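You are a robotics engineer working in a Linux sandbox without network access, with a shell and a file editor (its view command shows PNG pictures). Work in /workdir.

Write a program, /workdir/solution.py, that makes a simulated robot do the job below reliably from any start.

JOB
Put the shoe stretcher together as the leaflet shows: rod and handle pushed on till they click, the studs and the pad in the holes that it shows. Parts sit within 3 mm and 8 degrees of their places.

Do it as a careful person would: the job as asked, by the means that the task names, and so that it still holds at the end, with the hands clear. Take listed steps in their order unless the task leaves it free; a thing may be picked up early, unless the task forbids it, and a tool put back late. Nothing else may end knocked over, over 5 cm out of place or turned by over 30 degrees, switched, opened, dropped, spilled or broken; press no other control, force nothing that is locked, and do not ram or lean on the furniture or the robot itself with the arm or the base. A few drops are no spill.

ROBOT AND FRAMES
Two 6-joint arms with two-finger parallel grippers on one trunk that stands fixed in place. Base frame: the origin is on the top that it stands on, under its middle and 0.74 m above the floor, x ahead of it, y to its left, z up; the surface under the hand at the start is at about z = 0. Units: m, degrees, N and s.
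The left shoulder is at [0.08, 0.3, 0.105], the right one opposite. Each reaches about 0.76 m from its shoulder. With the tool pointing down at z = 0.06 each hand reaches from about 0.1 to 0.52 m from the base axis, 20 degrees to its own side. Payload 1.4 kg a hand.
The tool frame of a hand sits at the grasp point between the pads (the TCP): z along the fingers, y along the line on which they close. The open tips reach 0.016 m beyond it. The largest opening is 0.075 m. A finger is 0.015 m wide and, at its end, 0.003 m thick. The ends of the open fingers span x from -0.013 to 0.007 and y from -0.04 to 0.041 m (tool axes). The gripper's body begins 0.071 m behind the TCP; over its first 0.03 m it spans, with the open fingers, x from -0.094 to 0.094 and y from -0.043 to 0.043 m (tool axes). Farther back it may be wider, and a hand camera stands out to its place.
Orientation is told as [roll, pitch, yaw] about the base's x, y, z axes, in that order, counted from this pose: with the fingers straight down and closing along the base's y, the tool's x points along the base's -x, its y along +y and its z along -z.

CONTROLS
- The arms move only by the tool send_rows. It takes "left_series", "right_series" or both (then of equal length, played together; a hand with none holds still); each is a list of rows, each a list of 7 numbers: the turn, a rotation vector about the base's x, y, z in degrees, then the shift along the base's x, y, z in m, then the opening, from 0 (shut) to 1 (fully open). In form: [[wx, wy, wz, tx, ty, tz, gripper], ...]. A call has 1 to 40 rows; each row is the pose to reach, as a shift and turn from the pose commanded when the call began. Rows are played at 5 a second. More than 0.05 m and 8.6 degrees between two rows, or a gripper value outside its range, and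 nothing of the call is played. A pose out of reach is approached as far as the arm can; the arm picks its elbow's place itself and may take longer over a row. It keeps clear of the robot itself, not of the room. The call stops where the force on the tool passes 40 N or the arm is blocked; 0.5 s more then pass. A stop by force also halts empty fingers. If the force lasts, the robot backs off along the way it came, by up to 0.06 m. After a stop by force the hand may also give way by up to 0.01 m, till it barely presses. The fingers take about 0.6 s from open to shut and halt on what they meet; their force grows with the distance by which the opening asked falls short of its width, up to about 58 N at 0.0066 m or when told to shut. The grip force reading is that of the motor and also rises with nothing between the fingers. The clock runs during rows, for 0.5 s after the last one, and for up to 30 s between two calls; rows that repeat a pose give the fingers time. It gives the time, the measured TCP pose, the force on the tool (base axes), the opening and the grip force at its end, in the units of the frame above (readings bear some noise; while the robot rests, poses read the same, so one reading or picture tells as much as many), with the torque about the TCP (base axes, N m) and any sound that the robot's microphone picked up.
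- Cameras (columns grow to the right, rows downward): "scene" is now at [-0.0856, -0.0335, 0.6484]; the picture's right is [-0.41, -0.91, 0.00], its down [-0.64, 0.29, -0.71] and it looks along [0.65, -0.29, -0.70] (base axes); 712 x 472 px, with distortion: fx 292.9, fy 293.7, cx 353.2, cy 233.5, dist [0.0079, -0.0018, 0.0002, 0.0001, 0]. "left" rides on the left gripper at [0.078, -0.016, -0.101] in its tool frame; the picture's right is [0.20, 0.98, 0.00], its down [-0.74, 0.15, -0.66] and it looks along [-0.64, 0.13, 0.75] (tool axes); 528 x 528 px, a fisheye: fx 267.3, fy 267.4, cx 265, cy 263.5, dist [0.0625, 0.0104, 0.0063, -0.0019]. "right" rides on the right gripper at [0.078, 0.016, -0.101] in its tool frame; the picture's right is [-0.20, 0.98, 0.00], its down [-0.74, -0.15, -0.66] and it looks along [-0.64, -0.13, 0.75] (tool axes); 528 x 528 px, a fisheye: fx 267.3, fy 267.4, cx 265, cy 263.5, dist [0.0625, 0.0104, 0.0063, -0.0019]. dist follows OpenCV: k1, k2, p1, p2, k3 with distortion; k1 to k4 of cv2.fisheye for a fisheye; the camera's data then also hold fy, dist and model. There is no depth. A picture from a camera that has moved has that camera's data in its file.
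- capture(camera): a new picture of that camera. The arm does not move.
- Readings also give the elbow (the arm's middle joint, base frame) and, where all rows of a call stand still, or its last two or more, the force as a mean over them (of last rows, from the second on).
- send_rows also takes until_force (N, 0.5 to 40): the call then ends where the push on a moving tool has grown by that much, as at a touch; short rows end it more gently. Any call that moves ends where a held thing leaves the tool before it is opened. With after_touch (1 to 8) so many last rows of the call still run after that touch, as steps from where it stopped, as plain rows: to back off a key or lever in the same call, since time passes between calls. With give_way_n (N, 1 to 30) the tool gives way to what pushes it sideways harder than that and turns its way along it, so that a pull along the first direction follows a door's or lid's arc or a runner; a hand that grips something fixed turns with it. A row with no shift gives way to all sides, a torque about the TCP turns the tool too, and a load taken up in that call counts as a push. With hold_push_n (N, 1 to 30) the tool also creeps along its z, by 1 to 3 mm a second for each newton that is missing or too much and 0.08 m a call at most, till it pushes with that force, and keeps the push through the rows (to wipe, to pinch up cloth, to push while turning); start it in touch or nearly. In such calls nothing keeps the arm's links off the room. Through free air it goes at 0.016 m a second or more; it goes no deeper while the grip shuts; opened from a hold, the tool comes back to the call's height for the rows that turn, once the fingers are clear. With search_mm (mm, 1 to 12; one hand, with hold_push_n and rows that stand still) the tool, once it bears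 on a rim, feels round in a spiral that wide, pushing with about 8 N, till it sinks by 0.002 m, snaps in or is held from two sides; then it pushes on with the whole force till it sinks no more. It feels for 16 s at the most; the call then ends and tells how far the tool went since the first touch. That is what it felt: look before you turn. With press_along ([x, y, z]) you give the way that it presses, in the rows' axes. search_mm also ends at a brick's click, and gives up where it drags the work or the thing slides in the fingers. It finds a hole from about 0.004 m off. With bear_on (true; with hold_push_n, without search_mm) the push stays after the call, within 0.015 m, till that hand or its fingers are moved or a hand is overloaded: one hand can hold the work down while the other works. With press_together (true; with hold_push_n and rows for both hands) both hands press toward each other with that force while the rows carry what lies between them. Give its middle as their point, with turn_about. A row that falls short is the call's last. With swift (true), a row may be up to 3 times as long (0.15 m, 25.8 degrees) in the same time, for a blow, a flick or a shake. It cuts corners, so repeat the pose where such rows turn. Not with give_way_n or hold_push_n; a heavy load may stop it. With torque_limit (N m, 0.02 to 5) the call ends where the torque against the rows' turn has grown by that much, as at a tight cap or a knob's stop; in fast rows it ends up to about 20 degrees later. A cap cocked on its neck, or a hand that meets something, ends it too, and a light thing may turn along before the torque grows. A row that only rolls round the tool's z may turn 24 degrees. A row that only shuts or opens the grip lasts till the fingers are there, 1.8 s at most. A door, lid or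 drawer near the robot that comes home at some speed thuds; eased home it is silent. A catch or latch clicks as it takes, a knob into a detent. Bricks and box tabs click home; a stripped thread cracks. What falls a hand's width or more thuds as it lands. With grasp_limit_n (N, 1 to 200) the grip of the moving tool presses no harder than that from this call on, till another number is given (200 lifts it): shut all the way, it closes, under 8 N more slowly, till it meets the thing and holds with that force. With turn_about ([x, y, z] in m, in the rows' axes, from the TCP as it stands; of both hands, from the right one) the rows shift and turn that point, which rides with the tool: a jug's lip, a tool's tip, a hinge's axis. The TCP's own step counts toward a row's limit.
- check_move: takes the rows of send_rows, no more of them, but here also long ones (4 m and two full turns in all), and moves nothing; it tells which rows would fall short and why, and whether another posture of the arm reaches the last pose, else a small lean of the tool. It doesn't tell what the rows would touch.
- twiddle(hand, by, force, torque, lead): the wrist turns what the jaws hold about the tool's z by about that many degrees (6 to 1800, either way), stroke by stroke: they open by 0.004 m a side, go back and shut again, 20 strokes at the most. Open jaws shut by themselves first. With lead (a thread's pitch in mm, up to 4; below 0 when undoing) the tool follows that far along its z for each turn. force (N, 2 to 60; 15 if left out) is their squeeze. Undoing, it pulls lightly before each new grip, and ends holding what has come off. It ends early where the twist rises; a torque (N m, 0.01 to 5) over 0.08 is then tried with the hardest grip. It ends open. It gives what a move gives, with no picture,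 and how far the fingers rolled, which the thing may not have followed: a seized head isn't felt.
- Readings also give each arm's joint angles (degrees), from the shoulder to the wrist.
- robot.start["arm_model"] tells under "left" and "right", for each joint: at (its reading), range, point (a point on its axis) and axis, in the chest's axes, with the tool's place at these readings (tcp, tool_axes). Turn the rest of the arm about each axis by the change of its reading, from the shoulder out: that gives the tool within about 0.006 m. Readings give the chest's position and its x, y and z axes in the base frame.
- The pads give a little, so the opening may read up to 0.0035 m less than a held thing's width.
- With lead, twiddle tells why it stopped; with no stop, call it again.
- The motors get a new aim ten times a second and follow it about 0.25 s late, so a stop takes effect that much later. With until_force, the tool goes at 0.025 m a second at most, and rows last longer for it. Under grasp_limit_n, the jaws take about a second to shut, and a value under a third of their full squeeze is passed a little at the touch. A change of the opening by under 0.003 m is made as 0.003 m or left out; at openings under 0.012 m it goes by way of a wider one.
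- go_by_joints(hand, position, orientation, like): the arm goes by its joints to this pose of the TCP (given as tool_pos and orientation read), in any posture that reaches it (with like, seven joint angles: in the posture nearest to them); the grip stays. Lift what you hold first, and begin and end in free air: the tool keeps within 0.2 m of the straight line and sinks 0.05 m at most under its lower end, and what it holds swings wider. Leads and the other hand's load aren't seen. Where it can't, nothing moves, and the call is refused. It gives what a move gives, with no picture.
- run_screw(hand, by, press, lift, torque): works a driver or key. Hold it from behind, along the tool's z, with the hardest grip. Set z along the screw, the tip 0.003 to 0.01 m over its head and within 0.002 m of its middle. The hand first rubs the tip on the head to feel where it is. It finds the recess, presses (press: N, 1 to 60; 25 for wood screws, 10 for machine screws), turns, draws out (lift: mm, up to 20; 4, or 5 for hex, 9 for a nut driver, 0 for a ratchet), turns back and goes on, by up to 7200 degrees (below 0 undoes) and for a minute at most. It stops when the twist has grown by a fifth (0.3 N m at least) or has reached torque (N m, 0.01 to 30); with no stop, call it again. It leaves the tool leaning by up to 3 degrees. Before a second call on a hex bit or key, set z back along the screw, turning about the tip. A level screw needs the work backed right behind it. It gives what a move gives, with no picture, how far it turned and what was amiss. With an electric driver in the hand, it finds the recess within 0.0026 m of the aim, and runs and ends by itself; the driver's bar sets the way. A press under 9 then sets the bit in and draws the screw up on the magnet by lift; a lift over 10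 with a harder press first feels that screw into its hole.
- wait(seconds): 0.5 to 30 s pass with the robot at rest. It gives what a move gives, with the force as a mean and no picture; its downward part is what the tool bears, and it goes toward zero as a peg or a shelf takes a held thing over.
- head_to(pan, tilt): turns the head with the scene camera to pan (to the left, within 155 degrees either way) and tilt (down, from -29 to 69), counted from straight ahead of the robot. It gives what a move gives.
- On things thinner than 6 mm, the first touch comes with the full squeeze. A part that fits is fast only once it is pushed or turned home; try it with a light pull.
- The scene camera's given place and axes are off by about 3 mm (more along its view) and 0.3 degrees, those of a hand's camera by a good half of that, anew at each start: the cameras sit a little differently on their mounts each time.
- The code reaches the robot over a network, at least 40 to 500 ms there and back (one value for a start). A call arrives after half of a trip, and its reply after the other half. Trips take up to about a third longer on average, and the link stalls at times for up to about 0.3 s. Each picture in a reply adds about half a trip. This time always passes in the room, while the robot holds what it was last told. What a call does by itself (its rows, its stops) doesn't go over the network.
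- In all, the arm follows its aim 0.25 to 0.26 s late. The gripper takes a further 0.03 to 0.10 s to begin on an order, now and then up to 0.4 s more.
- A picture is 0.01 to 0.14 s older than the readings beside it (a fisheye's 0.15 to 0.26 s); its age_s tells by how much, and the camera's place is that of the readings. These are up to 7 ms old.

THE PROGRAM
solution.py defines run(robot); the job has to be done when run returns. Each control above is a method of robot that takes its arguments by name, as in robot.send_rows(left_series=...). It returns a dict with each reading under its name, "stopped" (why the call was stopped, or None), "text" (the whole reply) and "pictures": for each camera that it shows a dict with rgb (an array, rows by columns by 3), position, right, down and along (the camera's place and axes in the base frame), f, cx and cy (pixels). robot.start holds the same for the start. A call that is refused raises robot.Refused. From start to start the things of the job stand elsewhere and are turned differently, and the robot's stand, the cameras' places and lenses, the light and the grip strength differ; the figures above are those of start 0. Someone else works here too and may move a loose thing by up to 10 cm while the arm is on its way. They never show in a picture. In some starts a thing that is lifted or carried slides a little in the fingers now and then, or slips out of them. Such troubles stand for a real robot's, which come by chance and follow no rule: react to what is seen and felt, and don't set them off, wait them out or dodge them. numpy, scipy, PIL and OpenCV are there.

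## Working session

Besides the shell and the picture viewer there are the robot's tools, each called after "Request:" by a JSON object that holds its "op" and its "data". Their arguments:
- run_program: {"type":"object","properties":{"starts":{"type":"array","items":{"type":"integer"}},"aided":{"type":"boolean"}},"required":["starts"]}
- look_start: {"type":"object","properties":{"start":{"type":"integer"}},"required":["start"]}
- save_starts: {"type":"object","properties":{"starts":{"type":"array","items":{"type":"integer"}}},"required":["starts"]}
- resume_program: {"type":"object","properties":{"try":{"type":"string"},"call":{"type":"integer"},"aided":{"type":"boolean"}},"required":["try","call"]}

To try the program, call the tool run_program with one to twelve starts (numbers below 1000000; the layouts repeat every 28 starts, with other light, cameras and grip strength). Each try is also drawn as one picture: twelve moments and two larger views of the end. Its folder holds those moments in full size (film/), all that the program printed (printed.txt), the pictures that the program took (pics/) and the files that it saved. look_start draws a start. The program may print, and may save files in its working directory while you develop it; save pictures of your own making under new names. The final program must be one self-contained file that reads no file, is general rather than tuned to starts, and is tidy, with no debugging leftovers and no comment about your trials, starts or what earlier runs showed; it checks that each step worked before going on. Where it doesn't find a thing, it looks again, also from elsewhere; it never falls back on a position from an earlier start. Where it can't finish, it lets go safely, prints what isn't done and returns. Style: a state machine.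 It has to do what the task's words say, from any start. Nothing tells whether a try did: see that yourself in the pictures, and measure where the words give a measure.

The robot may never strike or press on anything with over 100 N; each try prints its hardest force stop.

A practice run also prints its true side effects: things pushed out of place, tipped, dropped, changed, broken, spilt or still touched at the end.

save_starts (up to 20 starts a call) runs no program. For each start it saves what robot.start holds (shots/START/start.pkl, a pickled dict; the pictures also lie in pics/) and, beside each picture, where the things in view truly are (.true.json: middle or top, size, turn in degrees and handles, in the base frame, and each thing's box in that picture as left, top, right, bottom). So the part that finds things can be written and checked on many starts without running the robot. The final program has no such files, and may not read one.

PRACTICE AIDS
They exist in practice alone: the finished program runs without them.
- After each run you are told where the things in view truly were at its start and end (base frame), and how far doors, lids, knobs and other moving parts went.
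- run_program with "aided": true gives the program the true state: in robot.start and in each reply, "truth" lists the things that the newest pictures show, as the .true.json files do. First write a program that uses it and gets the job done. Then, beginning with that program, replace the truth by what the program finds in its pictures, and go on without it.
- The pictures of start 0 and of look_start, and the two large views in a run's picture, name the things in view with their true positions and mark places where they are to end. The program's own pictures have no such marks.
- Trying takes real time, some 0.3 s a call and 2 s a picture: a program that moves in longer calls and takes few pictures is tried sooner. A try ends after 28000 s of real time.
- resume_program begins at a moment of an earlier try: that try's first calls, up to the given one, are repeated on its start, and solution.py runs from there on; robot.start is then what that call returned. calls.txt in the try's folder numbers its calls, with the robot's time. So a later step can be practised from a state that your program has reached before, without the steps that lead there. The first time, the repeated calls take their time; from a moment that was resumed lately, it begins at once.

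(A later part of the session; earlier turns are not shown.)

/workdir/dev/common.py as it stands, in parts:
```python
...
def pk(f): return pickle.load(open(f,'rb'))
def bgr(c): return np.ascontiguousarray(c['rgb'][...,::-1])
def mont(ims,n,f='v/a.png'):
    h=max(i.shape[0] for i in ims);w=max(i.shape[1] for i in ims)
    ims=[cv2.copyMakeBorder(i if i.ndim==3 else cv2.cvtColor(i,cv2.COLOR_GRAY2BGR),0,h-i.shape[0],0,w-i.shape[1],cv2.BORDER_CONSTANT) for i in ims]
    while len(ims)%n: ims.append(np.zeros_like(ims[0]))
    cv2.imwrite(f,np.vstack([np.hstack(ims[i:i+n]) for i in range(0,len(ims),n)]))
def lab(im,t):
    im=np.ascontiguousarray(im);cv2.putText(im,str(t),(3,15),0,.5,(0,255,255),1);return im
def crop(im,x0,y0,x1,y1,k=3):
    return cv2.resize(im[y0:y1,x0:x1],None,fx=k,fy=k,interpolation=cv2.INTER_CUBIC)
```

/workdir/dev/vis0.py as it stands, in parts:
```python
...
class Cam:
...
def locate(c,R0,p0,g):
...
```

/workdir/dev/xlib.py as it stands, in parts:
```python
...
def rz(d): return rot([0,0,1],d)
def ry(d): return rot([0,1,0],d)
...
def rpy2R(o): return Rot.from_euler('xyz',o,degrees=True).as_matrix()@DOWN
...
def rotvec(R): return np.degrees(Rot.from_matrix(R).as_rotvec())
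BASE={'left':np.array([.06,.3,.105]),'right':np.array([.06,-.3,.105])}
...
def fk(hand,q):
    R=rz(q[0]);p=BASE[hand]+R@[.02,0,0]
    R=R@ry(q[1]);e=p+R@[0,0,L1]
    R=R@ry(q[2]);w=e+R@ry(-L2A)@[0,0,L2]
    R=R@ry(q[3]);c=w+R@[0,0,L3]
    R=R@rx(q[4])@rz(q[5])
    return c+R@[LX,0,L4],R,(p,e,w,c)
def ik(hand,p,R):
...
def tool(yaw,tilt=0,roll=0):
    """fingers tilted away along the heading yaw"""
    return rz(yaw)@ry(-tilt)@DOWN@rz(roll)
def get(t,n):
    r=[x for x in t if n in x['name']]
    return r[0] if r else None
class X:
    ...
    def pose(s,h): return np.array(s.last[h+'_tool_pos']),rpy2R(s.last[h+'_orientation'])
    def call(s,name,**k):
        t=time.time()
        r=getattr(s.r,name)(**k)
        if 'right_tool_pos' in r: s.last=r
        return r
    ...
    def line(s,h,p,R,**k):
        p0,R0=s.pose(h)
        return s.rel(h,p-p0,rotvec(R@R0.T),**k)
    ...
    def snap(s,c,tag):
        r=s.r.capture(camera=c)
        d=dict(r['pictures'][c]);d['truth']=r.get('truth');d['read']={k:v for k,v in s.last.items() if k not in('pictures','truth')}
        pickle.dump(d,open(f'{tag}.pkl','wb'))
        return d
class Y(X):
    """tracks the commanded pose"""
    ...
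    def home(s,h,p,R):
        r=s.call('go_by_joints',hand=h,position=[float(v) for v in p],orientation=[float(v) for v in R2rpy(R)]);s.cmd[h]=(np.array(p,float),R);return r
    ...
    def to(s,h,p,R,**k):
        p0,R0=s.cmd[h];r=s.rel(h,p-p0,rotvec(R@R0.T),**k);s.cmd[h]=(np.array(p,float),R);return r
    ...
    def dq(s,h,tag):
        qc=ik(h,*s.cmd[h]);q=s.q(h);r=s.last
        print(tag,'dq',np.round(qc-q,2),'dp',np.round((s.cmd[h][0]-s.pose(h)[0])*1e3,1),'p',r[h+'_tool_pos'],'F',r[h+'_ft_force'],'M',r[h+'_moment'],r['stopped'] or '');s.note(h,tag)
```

```bash
cd /workdir; sed -n '22,72p' runs/005_start2/printed.txt | cut -c1-170; python3 -c "
import sys;sys.path.insert(0,'dev')
from common import *
D='runs/005_start2/'
mont([lab(bgr(pk(D+n+'.pkl'))[::-1,::-1],n) for n in 'shut z35 z-20 pushed g20 g45'.split()],3)
"
```

```text
a0.3 dq [ 0.12  0.43 -0.19 -0.17  0.52 -0.08] dp [ 1.6 -0.4 -1.7] p [0.4084, -0.2267, 0.0814] F [-2.7, -1.8, -0.7] M [0.01, -0.04, 0.02] 
a0.6 dq [ 0.19  0.41 -0.29 -0.01  0.23 -0.01] dp [ 1.1  0.8 -1.3] p [0.4086, -0.2268, 0.0806] F [-1.6, -1.4, -1.1] M [0.02, -0.03, 0.01] 
a0.9 dq [ 0.35  0.74 -0.64  0.4   0.58  0.25] dp [ 0.7  0.9 -1.5] p [0.4086, -0.2257, 0.0805] F [-0.8, 0.0, 0.2] M [0.01, 0.04, 0.03] 
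a1.2 dq [ 0.19  0.82 -0.77  0.44  0.39  0.19] dp [ 1.1  0.5 -1.5] p [0.4078, -0.2242, 0.0802] F [-2.5, -0.7, -0.5] M [0.03, 0.01, 0.05] 
a1.5 dq [ 0.26  0.54 -0.24 -0.13  0.37  0.36] dp [ 1.1  1.2 -2.2] p [0.4075, -0.2237, 0.0806] F [-2.5, -0.6, -1.2] M [0.05, -0.03, 0.02] 
a2.0 dq [ 0.17  0.96 -0.78  0.38  0.39  0.37] dp [ 1.3  0.6 -2.4] p [0.4067, -0.2212, 0.0802] F [-2.5, -1.2, -0.6] M [0.03, 0.0, 0.0] 
a2.5 dq [ 0.13  0.9  -0.71  0.28  0.28  0.41] dp [ 1.4  0.7 -2.4] p [0.406, -0.2194, 0.0797] F [0.7, -0.6, 0.6] M [0.01, 0.02, 0.06] 
a3.0 dq [ 0.04  0.55 -0.38 -0.    0.34  0.11] dp [ 1.6 -0.2 -1.7] p [0.4052, -0.2166, 0.0785] F [-1.3, -1.6, -0.6] M [0.03, -0.02, 0.01] 
a2.5 dq [-0.18 -0.09  0.32 -0.57 -0.17 -0.31] dp [ 1.2 -0.5 -1.2] p [0.4062, -0.2182, 0.0785] F [-2.2, -0.5, -0.9] M [-0.04, 0.0, -0.01] 
a2.0 dq [-0.33 -0.48  0.    0.07 -0.37 -0.55] dp [ 0.4 -1.3  2.7] p [0.4076, -0.2193, 0.0751] F [1.7, 1.7, -0.7] M [-0.05, -0.04, 0.01] 
a1.5 dq [-0.41 -0.68  0.11 -0.05 -0.54 -0.62] dp [ 0.5 -1.3  3.4] p [0.4081, -0.2212, 0.075] F [2.8, 2.6, 0.3] M [-0.04, 0.0, -0.02] 
a1.0 dq [-0.18 -0.41 -0.04 -0.03 -0.3  -0.59] dp [ 0.8 -0.5  2.4] p [0.4084, -0.224, 0.0765] F [3.4, 1.4, 0.6] M [0.0, -0.01, -0.03] 
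a0.5 dq [-0.27 -0.74  0.29 -0.29 -0.59 -0.27] dp [ 0.3 -0.1  2.8] p [0.4095, -0.2263, 0.0766] F [3.7, 1.8, 0.4] M [-0.03, -0.05, -0.03] 
a0.0 dq [-0.27 -0.83  0.41 -0.25 -0.46 -0.37] dp [-0.2 -0.7  3. ] p [0.4106, -0.2276, 0.077] F [3.1, 0.2, 0.9] M [-0.05, 0.01, -0.02] 
a-0.5 dq [-0.04 -0.73  0.16 -0.12 -0.15 -0.34] dp [ 0.2 -0.   3.6] p [0.4107, -0.2302, 0.077] F [2.1, 0.2, 0.2] M [-0.02, 0.01, -0.03] 
a-1.0 dq [-0.23 -1.04  0.66 -0.64 -0.33 -0.13] dp [ 0.3 -0.5  3.1] p [0.4112, -0.2316, 0.078] F [2.9, 0.5, 0.8] M [0.0, -0.01, -0.01] 
a-1.5 dq [-0.1  -0.68  0.4  -0.29 -0.29 -0.2 ] dp [-0.3  0.   2.2] p [0.4123, -0.2341, 0.0795] F [2.0, 0.9, 0.6] M [0.0, 0.0, -0.03] 
a-2.0 dq [-0.25 -1.01  0.73 -0.55 -0.41 -0.46] dp [-0.3 -0.8  2.7] p [0.4129, -0.2352, 0.0796] F [3.3, 1.3, 0.6] M [-0.09, 0.04, -0.03] 
a-3.0 dq [-0.29 -0.71  0.33 -0.42 -0.43 -0.71] dp [ 1.  -0.8  2.6] p [0.4127, -0.239, 0.081] F [1.9, 0.9, 0.2] M [0.01, 0.02, 0.0] 
a-2.0 dq [ 0.17  0.27 -0.38 -0.06  0.22  0.16] dp [ 1.7  0.9 -0.1] p [0.4109, -0.2369, 0.0824] F [-0.5, -1.2, -1.9] M [-0.03, -0.03, 0.01] 
a-1.0 dq [-0.02  0.65 -0.45  0.31  0.19  0.17] dp [ 0.5 -0.4 -1.9] p [0.411, -0.2317, 0.083] F [-3.1, -0.3, -0.9] M [0.06, -0.03, 0.03] 
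a0.0 dq [ 0.03  0.5  -0.33  0.19  0.19 -0.17] dp [ 0.7 -0.3 -1.5] p [0.4097, -0.228, 0.0815] F [-4.2, -1.2, -0.8] M [-0.02, -0.02, 0.03] 
a1.0 dq [ 0.25  0.54 -0.29  0.14  0.45  0.25] dp [ 0.4  0.5 -1.8] p [0.4088, -0.225, 0.0807] F [-0.6, -1.1, -0.2] M [0.09, 0.0, 0.04] 
a2.0 dq [ 0.24  0.63 -0.5   0.12  0.35  0.33] dp [ 1.2  1.1 -1.7] p [0.4068, -0.2217, 0.0795] F [-2.1, -1.1, -1.6] M [0.03, 0.01, 0.05] 
wait dq [ 0.23  0.58 -0.4   0.07  0.35  0.32] dp [ 1.   1.  -1.8] p [0.407, -0.2216, 0.0796] F [-2.9, -0.7, -0.8] M [0.05, -0.01, 0.0] 
shut dq [-0.22 -0.72  0.19 -0.17 -0.38 -0.12] dp [ 0.3 -0.3  3.3] p [0.4101, -0.228, 0.0767] F [2.1, 1.0, 0.9] M [0.02, 0.0, -0.02] 
z0.040 dq [-0.19  0.46  0.38 -0.47 -0.26 -0.09] dp [-0.3 -0.6 -4.5] p [0.4107, -0.2277, 0.0445] F [-0.9, -0.4, 0.5] M [0.0, 0.01, -0.02] 
z0.035 dq [-0.19  0.71  0.37 -0.58 -0.3  -0.09] dp [-0.2 -0.5 -6. ] p [0.4106, -0.2278, 0.041] F [0.1, 0.1, 0.5] M [0.0, 0.01, -0.02] 
z0.030 dq [-0.21  0.76  0.4  -0.52 -0.34 -0.11] dp [-0.7 -0.6 -6.4] p [0.4111, -0.2277, 0.0364] F [-1.3, -0.2, 0.9] M [-0.01, 0.03, 0.0] 
z0.025 dq [-0.2   0.84  0.21 -0.42 -0.34 -0.1 ] dp [-0.4 -0.5 -6.1] p [0.4108, -0.2278, 0.0311] F [-0.6, -0.2, 0.6] M [0.01, 0.0, -0.01] 
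z0.020 dq [-0.17  0.65  0.51 -0.52 -0.34 -0.07] dp [-1.4 -0.5 -6.1] p [0.4118, -0.2278, 0.0261] F [-0.5, 1.1, 1.3] M [-0.01, 0.0, -0.02] 
z0.015 dq [-0.15  0.8   0.72 -0.79 -0.29 -0.05] dp [-1.7 -0.6 -7.9] p [0.4121, -0.2277, 0.0229] F [1.0, 0.3, 4.5] M [0.03, 0.03, -0.03] 
z0.010 dq [-0.13  1.08  1.37 -1.73 -0.29 -0.03] dp [ -1.9  -0.5 -12.5] p [0.4123, -0.2278, 0.0225] F [2.3, 1.7, 7.1] M [0.03, 0.03, -0.02] 
z0.000 dq [-0.16  2.12  2.06 -3.1  -0.33 -0.06] dp [ -1.9  -0.6 -21.9] p [0.4123, -0.2277, 0.0219] F [1.9, 1.3, 12.0] M [0.03, 0.04, 0.0] 
z-0.010 dq [-0.23  3.3   2.42 -4.18 -0.54 -0.03] dp [ -1.9  -0.4 -30.8] p [0.4123, -0.2279, 0.0208] F [1.1, 1.6, 14.7] M [0.07, 0.06, 0.01] 
z-0.020 dq [-0.2   4.32  3.16 -5.72 -0.53 -0.01] dp [ -2.1  -0.3 -40.3] p [0.4125, -0.228, 0.0203] F [0.9, 1.8, 19.1] M [0.05, 0.05, 0.0] 
z-0.010 dq [-0.29  3.58  2.09 -3.86 -0.63 -0.1 ] dp [ -1.8  -0.6 -31.1] p [0.4122, -0.2277, 0.0211] F [-1.7, 0.1, 13.8] M [0.08, -0.02, 0.03] 
z0.000 dq [-0.3   2.81  0.97 -1.98 -0.63 -0.1 ] dp [ -1.7  -0.6 -21.5] p [0.4121, -0.2277, 0.0215] F [-3.8, -0.8, 9.4] M [0.05, -0.02, -0.02] 
z0.010 dq [-0.3   2.07 -0.11 -0.29 -0.58 -0.1 ] dp [ -1.3  -0.6 -12.2] p [0.4117, -0.2277, 0.0222] F [-4.5, -0.1, 4.0] M [-0.05, -0.08, -0.02] 
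z0.020 dq [-0.13  1.39 -0.82  0.21 -0.61 -0.03] dp [ 1.3  1.3 -5.3] p [0.4091, -0.2296, 0.0253] F [-3.8, -0.7, -0.3] M [-0.04, 0.0, -0.04] 
z0.030 dq [-0.13  0.7  -0.2  -0.09 -0.57 -0.03] dp [ 0.3  0.9 -3.7] p [0.4101, -0.2292, 0.0337] F [-1.5, -0.8, -0.4] M [-0.06, -0.03, 0.01] 
z0.050 dq [-0.07 -0.13 -0.42 -0.07 -0.55  0.03] dp [2.1 1.8 2. ] p [0.4083, -0.2301, 0.048] F [-0.2, -0.7, 0.0] M [-0.02, -0.05, -0.01] 
u-0.045 dq [-0.13 -0.73  0.52 -0.42 -0.37  0.17] dp [-0.5  0.3  1.6] p [0.3461, -0.1591, 0.0434] F [0.4, -0.3, 0.3] M [-0.04, 0.0, 0.0] 
u-0.055 dq [-0.01 -0.76  0.51 -0.38 -0.36  0.19] dp [-0.9  0.8  1.8] p [0.3396, -0.1523, 0.0432] F [1.3, 1.5, 0.0] M [-0.02, 0.03, 0.0] 
u-0.065 dq [ 0.08 -0.92  0.66 -0.48 -0.36  0.28] dp [-1.4  1.1  2. ] p [0.3333, -0.1453, 0.043] F [1.8, -0.1, -0.2] M [0.0, 0.03, 0.01] 
u-0.075 dq [ 0.3  -0.79  0.4  -0.14 -0.41  0.6 ] dp [-2.4  2.3  2.5] p [0.3275, -0.1392, 0.0425] F [2.5, 0.8, 0.7] M [0.0, 0.04, 0.0] 
u-0.085 dq [ 0.44 -0.52  0.45 -0.3  -0.87  0.74] dp [-3.6  4.1  0.7] p [0.3219, -0.1337, 0.0443] F [3.2, 1.0, 0.1] M [0.04, 0.06, 0.06] 
{'name': 'stretcher toe block', 'centre': [0.273, -0.081, 0.031], 'size': [0.044, 0.078, 0.152], 'yaw': 45.0, 'tilt': 90, 'foot_top_z': [0.009, 0.053]}
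v-0.010 dq [-0.4  -0.07  0.53  0.35 -0.29 -0.2 ] dp [-4.2 -2.2 -1.4] p [0.3916, -0.2748, 0.0234] F [2.7, 1.8, 2.3] M [-0.05, 0.03, -0.01] 
v-0.020 dq [-0.4   0.01  0.56  0.82  0.12 -0.21] dp [-6.3 -3.6 -1.5] p [0.3864, -0.2802, 0.0235] F [3.2, 1.8, 1.6] M [0.02, -0.01, -0.04] 
v-0.030 dq [-0.44 -0.02  0.65  1.    0.32 -0.26] dp [-7.5 -4.5 -1.5] p [0.3803, -0.2862, 0.0235] F [2.2, 1.0, 2.2] M [0.03, -0.04, -0.04] 
```

View /workdir/v/a.png

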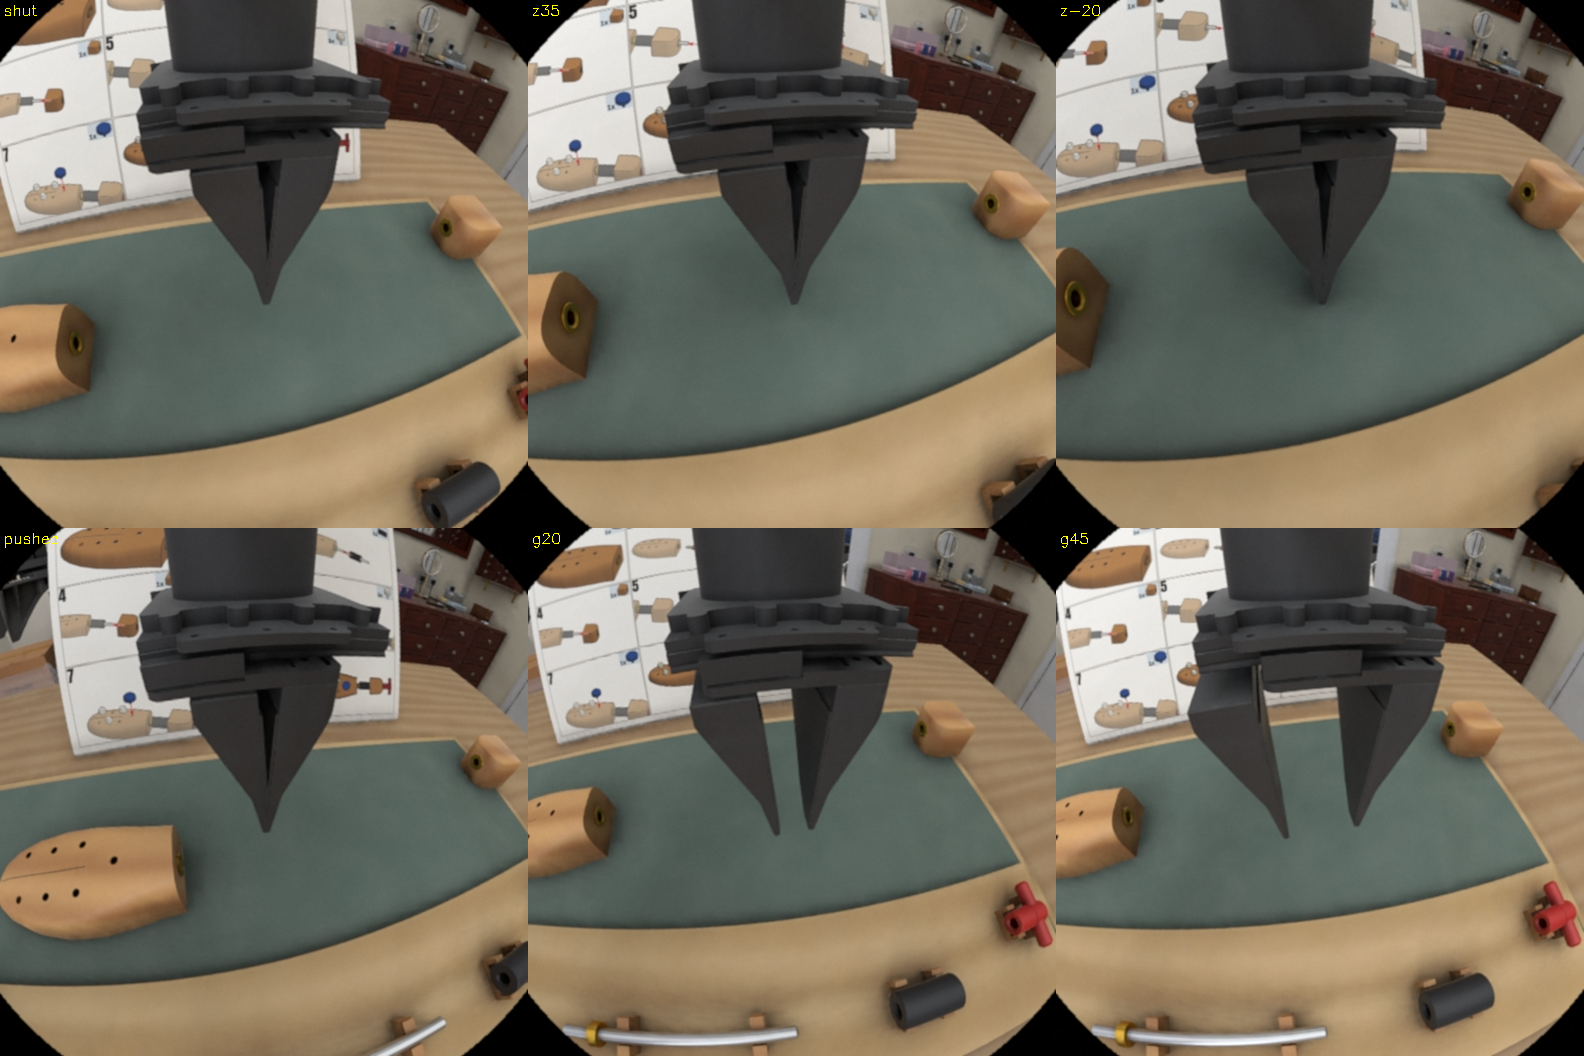

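```bash
cd /workdir; cat >> dev/xlib.py <<'E'
def jac(h,q,pt=None):
    p,R,(s,e,w,c)=fk(h,q);pt=p if pt is None else pt
    R1=rz(q[0]);n=R1[:,1];a6=R1@ry(q[1]+q[2]+q[3])[:,0]
    ax=[np.array([0,0,1.]),n,n,n,a6,R[:,2]];o=[BASE[h],s,e,w,c,c]
    return np.array([np.r_[np.cross(a,pt-b),a] for a,b in zip(ax,o)]).T
E
cat > dev/t8.py <<'E'
from vis0 import *
np.set_printoptions(suppress=True,linewidth=200,precision=3)
rec=pk('runs/005_start2/rec.pkl');A=[];T=[]
for tag,h,cmd,r in rec:
    q=ik(h,np.array(r[h+'_tool_pos']),rpy2R(r[h+'_orientation']));qc=ik(h,*cmd)
    A.append(np.radians(qc-q));T.append(-jac(h,q).T@np.r_[r[h+'_ft_force'],r[h+'_moment']])
A=np.array(A);T=np.array(T)
for j in range(6):
    c=np.polyfit(A[:,j],T[:,j],1);print(j,c,np.std(T[:,j]-np.polyval(c,A[:,j])),np.std(T[:,j]))
B=rz(-47.0);O=np.array([.347,-.219,0]);g=[.292,.157,-.03,.0165]
for n in 'shut z35 z-20 pushed'.split():
    d=pk('runs/005_start2/'+n+'.pkl');c=Cam(d);R0=B.T@c.R;p0=B.T@(c.p-O)
    R,p,(q,nn,good,I),e=locate(c,R0,p0,g)
    tp=B.T@(np.array(d['read']['right_tool_pos'])-O);tt=p+R@R0.T@(tp-p0)
    print(n,good.sum(),np.bincount(I[good],minlength=6),'%.2f'%e,'cam',np.round((p-p0)*1e3,1),'tcp',np.round((tt-tp)*1e3,1),tt,'rot',np.round(rotvec(R@R0.T),1))
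E
python3 dev/t8.py
```

```text
0 [44.235  0.01 ] 0.202422015173415 0.27889648790750393
1 [53.292  0.232] 0.9663202865916702 1.4353733010729024
2 [78.651  0.065] 0.5173472798193806 1.19586729117833
3 [8.274 0.104] 0.5740930912127495 0.6052470534229513
4 [4.131 0.009] 0.10476015481047597 0.10993763019583695
5 [1.064 0.002] 0.05006643598657156 0.05037130030450229
shut 103 [46  0 16 41  0  0] 0.07 cam [-6.1  4.8  5.9] tcp [-0.5 -1.4  2.5] [0.049 0.039 0.079] rot [-3.2 -2.2 -1.2]
z35 77 [39  0 11 27  0  0] 0.06 cam [-6.4  4.7  6.5] tcp [-0.7 -1.6  3. ] [0.049 0.039 0.044] rot [-3.3 -2.2 -1.3]
z-20 62 [37  0 10 15  0  0] 0.05 cam [-6.8  4.4  8.6] tcp [-1.1 -1.7  5.2] [0.05  0.04  0.025] rot [-3.2 -2.2 -1.4]
pushed 103 [56  0 13 34  0  0] 0.06 cam [-5.2  3.8  4.9] tcp [ 2.2 -1.3  2.7] [-0.028  0.036  0.092] rot [-2.6 -3.2 -1.3]
```

```bash
cd /workdir; cat >> dev/xlib.py <<'E'
KP=np.array([80,80,80,10,10,10.])
def play(s,h,qs,**k):
    p0,R0=s.cmd[h];P=[fk(h,q)[:2] for q in qs]
    rows=[[*map(float,rotvec(b@R0.T)),*map(float,a-p0),s.grip[h]] for a,b in P]
    r=s.call('send_rows',**{h+'_series':rows},**k);s.cmd[h]=P[-1];return r
Y.play=play
E
cat > dev/e3.py <<'E'
def run(robot):
    np.set_printoptions(suppress=True,linewidth=200)
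    x=Y(robot);T=robot.start['truth'];rng=np.random.default_rng(0)
    b=get(T,'board');yaw=b['yaw'];B=rz(yaw);O=np.array([*b['centre'][:2],0])
    W=lambda u,v,z:O+B@[u,v,z]
    h='right';x.grip[h]=0
    p=W(.05,.04,.08);R=tool(yaw+0,15)
    x.home(h,p,R)
    A=np.array([.6,1.5,-1.2,1.2,1.2,1.2])
    modes={'plain':[0,0],'d1':[1,-.85,.7,-.6,.5,-.4,.3,-.2,.1,0,0],'d2':[2,-1.7,1.4,-1.2,1,-.8,.6,-.4,.2,0,0],
       's1':list(np.repeat([1,-.8,.65,-.5,.35,-.2,0],2)),'l1':[1.2*(-1)**i*(1-i/24) for i in range(25)]}
    for m,seq in modes.items():
        E=[];D=[]
        for i in range(7):
            t=p+rng.uniform(-.006,.006,3);q=ik(h,t,R)
            x.play(h,[q+a*A for a in seq]);E.append(q-x.q(h));D.append((t-x.pose(h)[0])*1e3)
        print(m,'mean',np.mean(E,0).round(2),'sd',np.std(E,0).round(2),'mm mean',np.mean(D,0).round(2),'sd',np.std(D,0).round(2))
    x.to(h,W(.05,.04,.03),tool(yaw));x.to(h,W(.05,.04,.018),tool(yaw));q0=x.q(h)
    def push(F):
        qa=ik(h,*x.cmd[h]);q=q0+np.degrees(jac(h,q0)[:3].T@(B@F)/KP)
        x.play(h,[qa+(q-qa)*min(i/5,1) for i in range(1,10)]);x.dq(h,str(F));print('    F_board',(B.T@x.last[h+'_ft_force']).round(1),'moved',(x.q(h)-q0).round(1),(B.T@(x.pose(h)[0]-fk(h,q0)[0])*1e3).round(1))
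    for F in ([0,0,-10],[0,0,-20],[0,0,-28],[-5,0,-28],[-10,0,-28],[-15,0,-28],[0,0,-28],[5,0,-28],[10,0,-28],[0,0,-28],[0,5,-28],[0,10,-28],[0,0,-28],[0,-10,-28],[0,0,-28],[0,0,0]):
        push(np.array(F,float))
        if F in([0,0,-20],[-15,0,-28],[10,0,-28],[0,10,-28],[0,-10,-28]):x.snap(h,'F%d_%d'%(F[0],F[1]))
    x.to(h,p,R)
    pickle.dump(x.rec,open('rec.pkl','wb'))
E
cat dev/xlib.py dev/e3.py > solution.py
```

```text
(no output)
```

Request:
{"op": "run_program", "data": {"starts": [2], "aided": true}}

```text
start 2: the program ran to its end; ended at 151 s after 60 calls; force stops 0; side effects: none; picture: runs/006_start2/film.png
truly, at the start (base frame, m): stretcher toe block middle [0.277, -0.087, 0.031], turned 125.0 degrees; length spacer middle [0.367, -0.385, 0.035], turned -47.0 degrees; stretcher heel block middle [0.604, -0.36, 0.032], turned 131.0 degrees; bunion stud middle [0.081, -0.112, 0.032], turned -47.0 degrees; bunion stud middle [0.114, -0.147, 0.032], turned -47.0 degrees; bunion stud middle [0.147, -0.182, 0.032], turned -47.0 degrees; instep pad middle [0.142, -0.089, 0.032], turned -47.0 degrees; stretcher rod middle [0.265, -0.276, 0.033], turned -137.0 degrees; stretcher handle middle [0.456, -0.444, 0.034], turned 127.0 degrees; shoe stretcher project board middle [0.347, -0.219, 0.005], turned -47.0 degrees; parts rack middle [0.281, -0.28, 0.021], turned -47.0 degrees; shoe stretcher leaflet middle [0.571, -0.018, 0.133], turned -45.0 degrees
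truly, at the end (base frame, m): stretcher toe block middle [0.277, -0.087, 0.031], turned 126.0 degrees; length spacer middle [0.367, -0.385, 0.035], turned -47.0 degrees; stretcher heel block middle [0.604, -0.36, 0.032], turned 131.0 degrees; bunion stud middle [0.081, -0.112, 0.032], turned -47.0 degrees; bunion stud middle [0.114, -0.147, 0.032], turned -47.0 degrees; bunion stud middle [0.147, -0.182, 0.032], turned -47.0 degrees; instep pad middle [0.142, -0.089, 0.032], turned -47.0 degrees; stretcher rod middle [0.264, -0.276, 0.033], turned -137.0 degrees; stretcher handle middle [0.456, -0.444, 0.034], turned 131.0 degrees; shoe stretcher project board middle [0.347, -0.219, 0.005], turned -47.0 degrees; parts rack middle [0.281, -0.281, 0.021], turned -47.0 degrees; shoe stretcher leaflet middle [0.571, -0.018, 0.133], turned -45.0 degrees
.2189, 0.0219] F [8.8, -7.3, 24.7] M [-0.18, -0.11, -0.01] 
    F_board [11.3  1.5 24.7] moved [ 0.9  0.9  0.4  1.8 -1.8  0.2] [-15.5  -2.9  -4.8]
[  0.   0. -28.] dq [-0.28  6.11  3.9  -4.66  6.31 -0.22] dp [-13.2 -21.8 -53.9] p [0.4048, -0.2249, 0.0219] F [0.6, 1.0, 25.5] M [0.09, 0.08, 0.01] 
    F_board [-0.3  1.1 25.5] moved [ 0.3  0.7  0.5  0.9 -0.8  0.2] [-7.9 -3.6 -4.8]
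[  5.   0. -28.] dq [-1.24  6.07  3.26 -8.45  9.91 -0.09] dp [  8.6 -36.2 -55.4] p [0.4069, -0.2262, 0.0225] F [-3.8, 4.5, 26.3] M [0.05, 0.14, -0.03] 
    F_board [-5.9  0.3 26.3] moved [ 0.1  0.5  0.4  0.6 -0.6  0. ] [-5.5 -3.  -4.2]
[ 10.   0. -28.] dq [ -2.3    5.73   2.87 -12.74  13.44  -0.05] dp [ 31.4 -51.8 -53.7] p [0.4077, -0.2272, 0.0224] F [-6.8, 6.7, 24.7] M [0.15, 0.18, -0.01] 
    F_board [-9.5 -0.4 24.7] moved [ 0.1  0.7  0.2  0.7 -0.3  0. ] [-4.2 -3.  -4.3]
[  0.   0. -28.] dq [-0.33  6.15  3.93 -4.54  6.21 -0.18] dp [-13.9 -21.9 -54.1] p [0.4055, -0.2248, 0.0221] F [0.2, 1.7, 25.7] M [0.07, 0.12, 0.07] 
    F_board [-1.1  1.3 25.7] moved [ 0.3  0.6  0.5  0.8 -0.7  0.1] [-7.5 -3.  -4.6]
[  0.   5. -28.] dq [ 0.21  6.01  3.09 -9.8   3.65  1.15] dp [ 13.1  -7.4 -53.6] p [0.4067, -0.223, 0.0229] F [-1.8, -0.6, 25.3] M [-0.11, 0.21, 0.02] 
    F_board [-0.8 -1.7 25.3] moved [ 0.5  0.6  0.4  0.6 -1.   0.1] [-8.  -0.9 -3.8]
[  0.  10. -28.] dq [  0.74   5.9    2.03 -14.93   1.03   2.46] dp [ 40.4   7.9 -48.3] p [0.4072, -0.2214, 0.0229] F [-4.7, -4.6, 25.9] M [-0.11, 0.28, 0.05] 
    F_board [ 0.2 -6.6 25.9] moved [ 0.6  0.4  0.6  0.2 -1.2  0. ] [-8.8  0.5 -3.8]
[  0.   0. -28.] dq [-0.27  6.17  3.73 -4.48  6.37 -0.01] dp [-13.  -21.8 -53.6] p [0.4046, -0.2249, 0.0216] F [0.8, 1.2, 25.1] M [0.03, 0.06, 0.01] 
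    F_board [-0.3  1.4 25.1] moved [ 0.3  0.6  0.6  0.8 -0.9 -0. ] [-8.  -3.7 -5.1]
[  0. -10. -28.] dq [-1.42  6.48  5.56  5.68 11.86 -2.42] dp [-64.8 -50.1 -44.4] p [0.4013, -0.2272, 0.0213] F [6.2, 7.5, 25.1] M [0.13, -0.11, -0.02] 
    F_board [-1.3  9.6 25.1] moved [ 0.1  0.8  0.6  1.6 -0.6 -0.2] [-8.6 -7.7 -5.4]
[  0.   0. -28.] dq [-0.29  5.96  3.98 -4.74  6.33 -0.03] dp [-13.  -21.8 -53.4] p [0.4046, -0.2249, 0.0214] F [0.7, 0.5, 25.8] M [0.03, 0.09, 0.02] 
    F_board [ 0.1  0.9 25.8] moved [ 0.3  0.8  0.4  1.  -0.8 -0. ] [-8.  -3.7 -5.3]
[0. 0. 0.] dq [-0.17 -0.14 -0.04 -1.29  1.14  0.03] dp [ 6.4 -3.7 -0.3] p [0.4064, -0.2245, 0.027] F [-1.9, 0.6, -0.5] M [0.03, 0.04, 0.0] 
    F_board [-1.7 -1.  -0.5] moved [ 0.2  0.1  0.   1.3 -1.1 -0. ] [-7.1 -2.2  0.3]
```

```bash
cd /workdir; D=$(ls -d runs/* | tail -1); head -24 $D/printed.txt | cut -c1-200; sed -i "s#runs/005_start2#$D#g; s/'shut z35 z-20 pushed'/'F0_0 F-15_0 F10_0 F0_10 F0_-10'/" dev/t8.py; python3 dev/t8.py
```

```text
plain mean [-0.06  0.04 -0.27  0.01  0.11 -0.24] sd [0.19 0.44 0.37 0.24 0.1  0.22] mm mean [ 1.23 -0.58  0.98] sd [1.42 1.08 1.98]
d1 mean [-0.02 -0.04 -0.15  0.04  0.09  0.03] sd [0.05 0.08 0.15 0.17 0.07 0.07] mm mean [ 0.68 -0.26  0.94] sd [0.5  0.32 0.43]
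d2 mean [ 0.01  0.   -0.15 -0.04  0.11  0.04] sd [0.07 0.12 0.16 0.14 0.1  0.12] mm mean [ 0.95 -0.07  0.66] sd [0.53 0.46 0.43]
s1 mean [ 0.02 -0.14 -0.07  0.09 -0.01  0.1 ] sd [0.07 0.15 0.16 0.22 0.17 0.12] mm mean [0.04 0.2  1.18] sd [0.79 0.54 0.67]
l1 mean [-0.01 -0.12 -0.03 -0.08  0.08  0.02] sd [0.06 0.06 0.08 0.15 0.07 0.07] mm mean [ 0.62 -0.15  0.87] sd [0.72 0.59 0.42]
[  0.   0. -10.] dq [ 0.11  2.42  1.32 -1.03  1.89  0.19] dp [ -6.3  -5.4 -20.6] p [0.4128, -0.2292, 0.0256] F [-0.7, 0.6, 8.7] M [-0.01, 0.04, -0.02] 
    F_board [-0.9 -0.1  8.7] moved [-0.1  0.   0.2 -0.3  0.1 -0.2] [ 0.7 -0.7 -1.1]
[  0.   0. -20.] dq [ 0.07  4.52  2.93 -2.38  3.75  0.14] dp [-13.7 -12.  -39.7] p [0.4125, -0.2293, 0.0238] F [-2.2, -0.6, 17.4] M [0.08, 0.09, 0.02] 
    F_board [-1.1 -2.  17.4] moved [-0.1  0.3  0.2 -0.3  0.2 -0.2] [ 0.6 -1.  -2.9]
[  0.   0. -28.] dq [-0.08  6.15  4.13 -3.61  5.19  0.07] dp [-19.4 -17.8 -53.8] p [0.411, -0.2289, 0.0218] F [0.6, -0.1, 24.3] M [0.11, 0.08, 0.02] 
    F_board [ 0.5  0.4 24.3] moved [ 0.1  0.6  0.2 -0.1  0.3 -0.1] [-0.7 -1.8 -4.9]
[ -5.   0. -28.] dq [0.88 6.12 4.93 0.09 1.59 0.12] dp [-41.2  -4.2 -49.9] p [0.4092, -0.2276, 0.0214] F [2.7, -2.6, 24.7] M [-0.02, 0.01, -0.03] 
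    F_board [ 3.7  0.2 24.7] moved [ 0.2  0.8  0.1  0.3  0.1 -0.2] [-2.9 -2.2 -5.3]
[-10.   0. -28.] dq [ 1.82  6.29  5.55  3.98 -1.83 -0.04] dp [-62.7   7.6 -44.2] p [0.4076, -0.2255, 0.0216] F [5.2, -6.2, 24.9] M [-0.06, -0.04, 0.0] 
    F_board [ 8.1 -0.4 24.9] moved [ 0.4  0.8  0.2  0.6 -0.3 -0. ] [-5.5 -2.  -5.1]
[-15.   0. -28.] dq [ 2.41  6.35  6.01  6.88 -4.19 -0.3 ] dp [-77.3  14.1 -36.3] p [0.4001, -0.2189, 0.0219] F [8.8, -7.3, 24.7] M [-0.18, -0.11, -0.01] 
    F_board [11.3  1.5 24.7] moved [ 0.9  0.9  0.4  1.8 -1.8  0.2] [-15.5  -2.9  -4.8]
[  0.   0. -28.] dq [-0.28  6.11  3.9  -4.66  6.31 -0.22] dp [-13.2 -21.8 -53.9] p [0.4048, -0.2249, 0.0219] F [0.6, 1.0, 25.5] M [0.09, 0.08, 0.01] 
    F_board [-0.3  1.1 25.5] moved [ 0.3  0.7  0.5  0.9 -0.8  0.2] [-7.9 -3.6 -4.8]
[  5.   0. -28.] dq [-1.24  6.07  3.26 -8.45  9.91 -0.09] dp [  8.6 -36.2 -55.4] p [0.4069, -0.2262, 0.0225] F [-3.8, 4.5, 26.3] M [0.05, 0.14, -0.03] 
    F_board [-5.9  0.3 26.3] moved [ 0.1  0.5  0.4  0.6 -0.6  0. ] [-5.5 -3.  -4.2]
[ 10.   0. -28.] dq [ -2.3    5.73   2.87 -12.74  13.44  -0.05] dp [ 31.4 -51.8 -53.7] p [0.4077, -0.2272, 0.0224] F [-6.8, 6.7, 24.7] M [0.15, 0.18, -0.01] 
    F_board [-9.5 -0.4 24.7] moved [ 0.1  0.7  0.2  0.7 -0.3  0. ] [-4.2 -3.  -4.3]
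[  0.   0. -28.] dq [-0.33  6.15  3.93 -4.54  6.21 -0.18] dp [-13.9 -21.9 -54.1] p [0.4055, -0.2248, 0.0221] F [0.2, 1.7, 25.7] M [0.07, 0.12, 0.07] 
0 [76.632 -0.023] 0.18036388118935198 1.4960637430717934
1 [81.747 -0.394] 0.20583425557019017 2.46676441809318
2 [75.219 -0.046] 0.4925967803789908 2.085642873551006
3 [ 8.867 -0.143] 0.20645863131773334 0.9373162402800425
4 [9.823 0.064] 0.0793801791650576 0.785527640592615
5 [ 8.249 -0.003] 0.04267940797974308 0.1386102201805731
F0_0 51 [38  0  3 10  0  0] 0.08 cam [-2.2  7.3 -2.1] tcp [-0.1  0.6  0.8] [0.052 0.041 0.025] rot [-2.9 -1.5 -1.3]
F-15_0 45 [40  0  3  2  0  0] 0.06 cam [ 1.7  1.3 -1.4] tcp [ 5.7 -1.4  2. ] [0.042 0.038 0.024] rot [-0.6 -2.4 -1.1]
F10_0 42 [39  0  2  1  0  0] 0.06 cam [0.5 1.3 1.7] tcp [ 0.4 -1.3  2.2] [0.048 0.038 0.025] rot [-1.4 -0.  -0.1]
F0_10 52 [40  0  2  0 10  0] 0.09 cam [-9.6  3.6  1.5] tcp [-7.5 -4.5  4.6] [0.035 0.038 0.027] rot [-3.5 -1.4 -1.4]
F0_-10 54 [41  0  2  0 11  0] 0.06 cam [-9.9  9.3  2.8] tcp [-6.8  4.5  6.1] [0.036 0.039 0.027] rot [-2. -2. -1.]
```

```bash
cd /workdir; python3 -c "
import sys;sys.path.insert(0,'dev')
from common import *
g=lambda n,D='runs/004_start2/':np.ascontiguousarray(bgr(pk(D+n+'.pkl'))[::-1,::-1])
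c=lambda im,x,y:cv2.convertScaleAbs(crop(im,x-50,y-50,x+50,y+50,4),alpha=1.35)
mont([c(g('toe4'),262,280),c(g('z35','runs/005_start2/'),50,316),c(g('toe4'),50,375),c(g('stud2'),295,380),c(g('stud2'),255,272),c(g('sp1'),258,318),c(g('rod1'),435,280),c(g('ha2'),268,315),c(g('ha1'),272,322),c(g('g45','runs/005_start2/'),478,392),c(g('g45','runs/005_start2/'),395,478),c(g('rod2'),272,405)],4)
"
```

```text
(no output)
```

View /workdir/v/a.png

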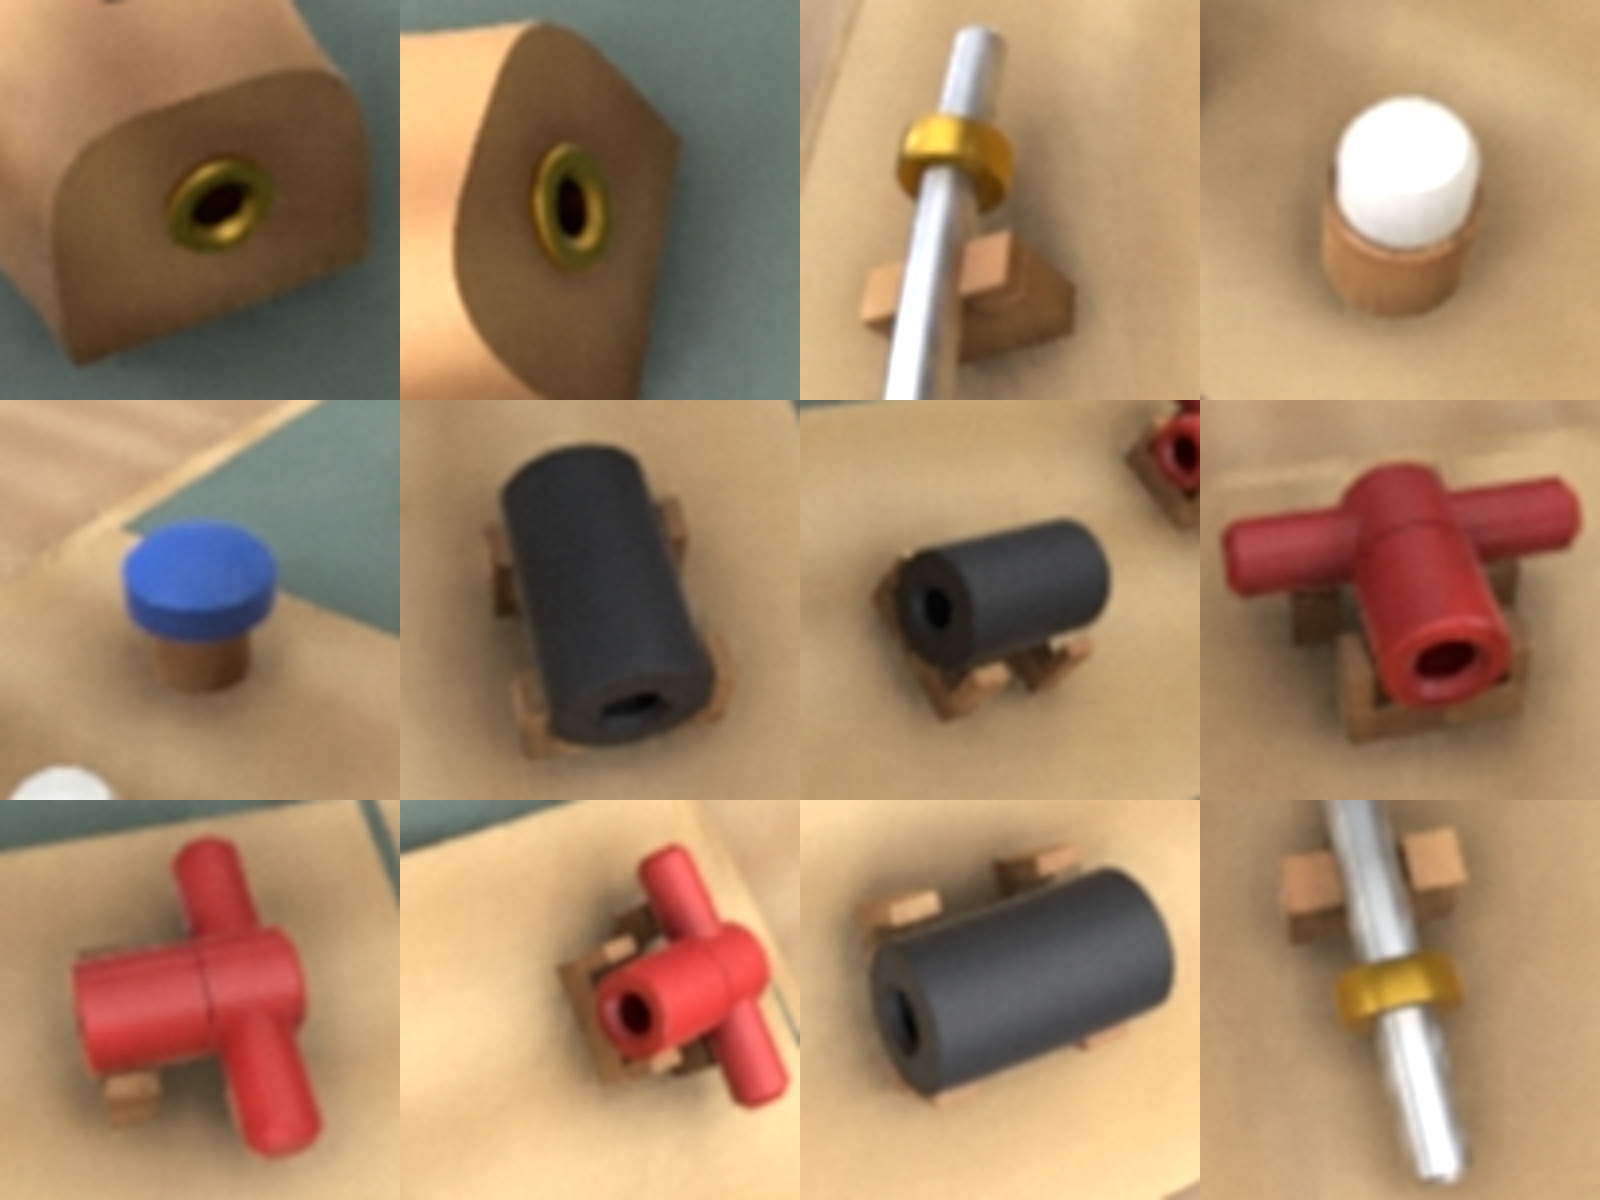

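```bash
cd /workdir; python3 -c "
import sys;sys.path.insert(0,'dev')
from common import *
def g(n,D='runs/005_start2/'):
    im=bgr(pk(D+n+'.pkl'));im=(255*(im/255.)**.6).astype(np.uint8)
    im=crop(im,80,190,480,490,3)
    for x in range(80,480,20): cv2.line(im,((x-80)*3+1,0),((x-80)*3+1,8),(0,0,255));cv2.putText(im,str(x),((x-80)*3-10,20),0,.4,(0,0,255))
    for y in range(200,490,20): cv2.line(im,(0,(y-190)*3+1),(8,(y-190)*3+1),(0,0,255));cv2.putText(im,str(y),(10,(y-190)*3+5),0,.4,(0,0,255))
    return im
mont([g('toe1','runs/004_start2/'),g('g20')],1)
ims=[]
for s,b in ((5,(130,0,260,200)),(5,(390,20,550,190)),(4,(60,170,210,330)),(3,(130,20,290,190)),(7,(0,0,0,0)),(4,(380,100,500,260))):
    if b[2]:im=cv2.imread(f'shots/{s}/pics/000_scene.png');ims.append(crop((255*(im/255.)**.6).astype(np.uint8),*b,3))
mont(ims,3,'v/b.png')
"
```

```text
(no output)
```

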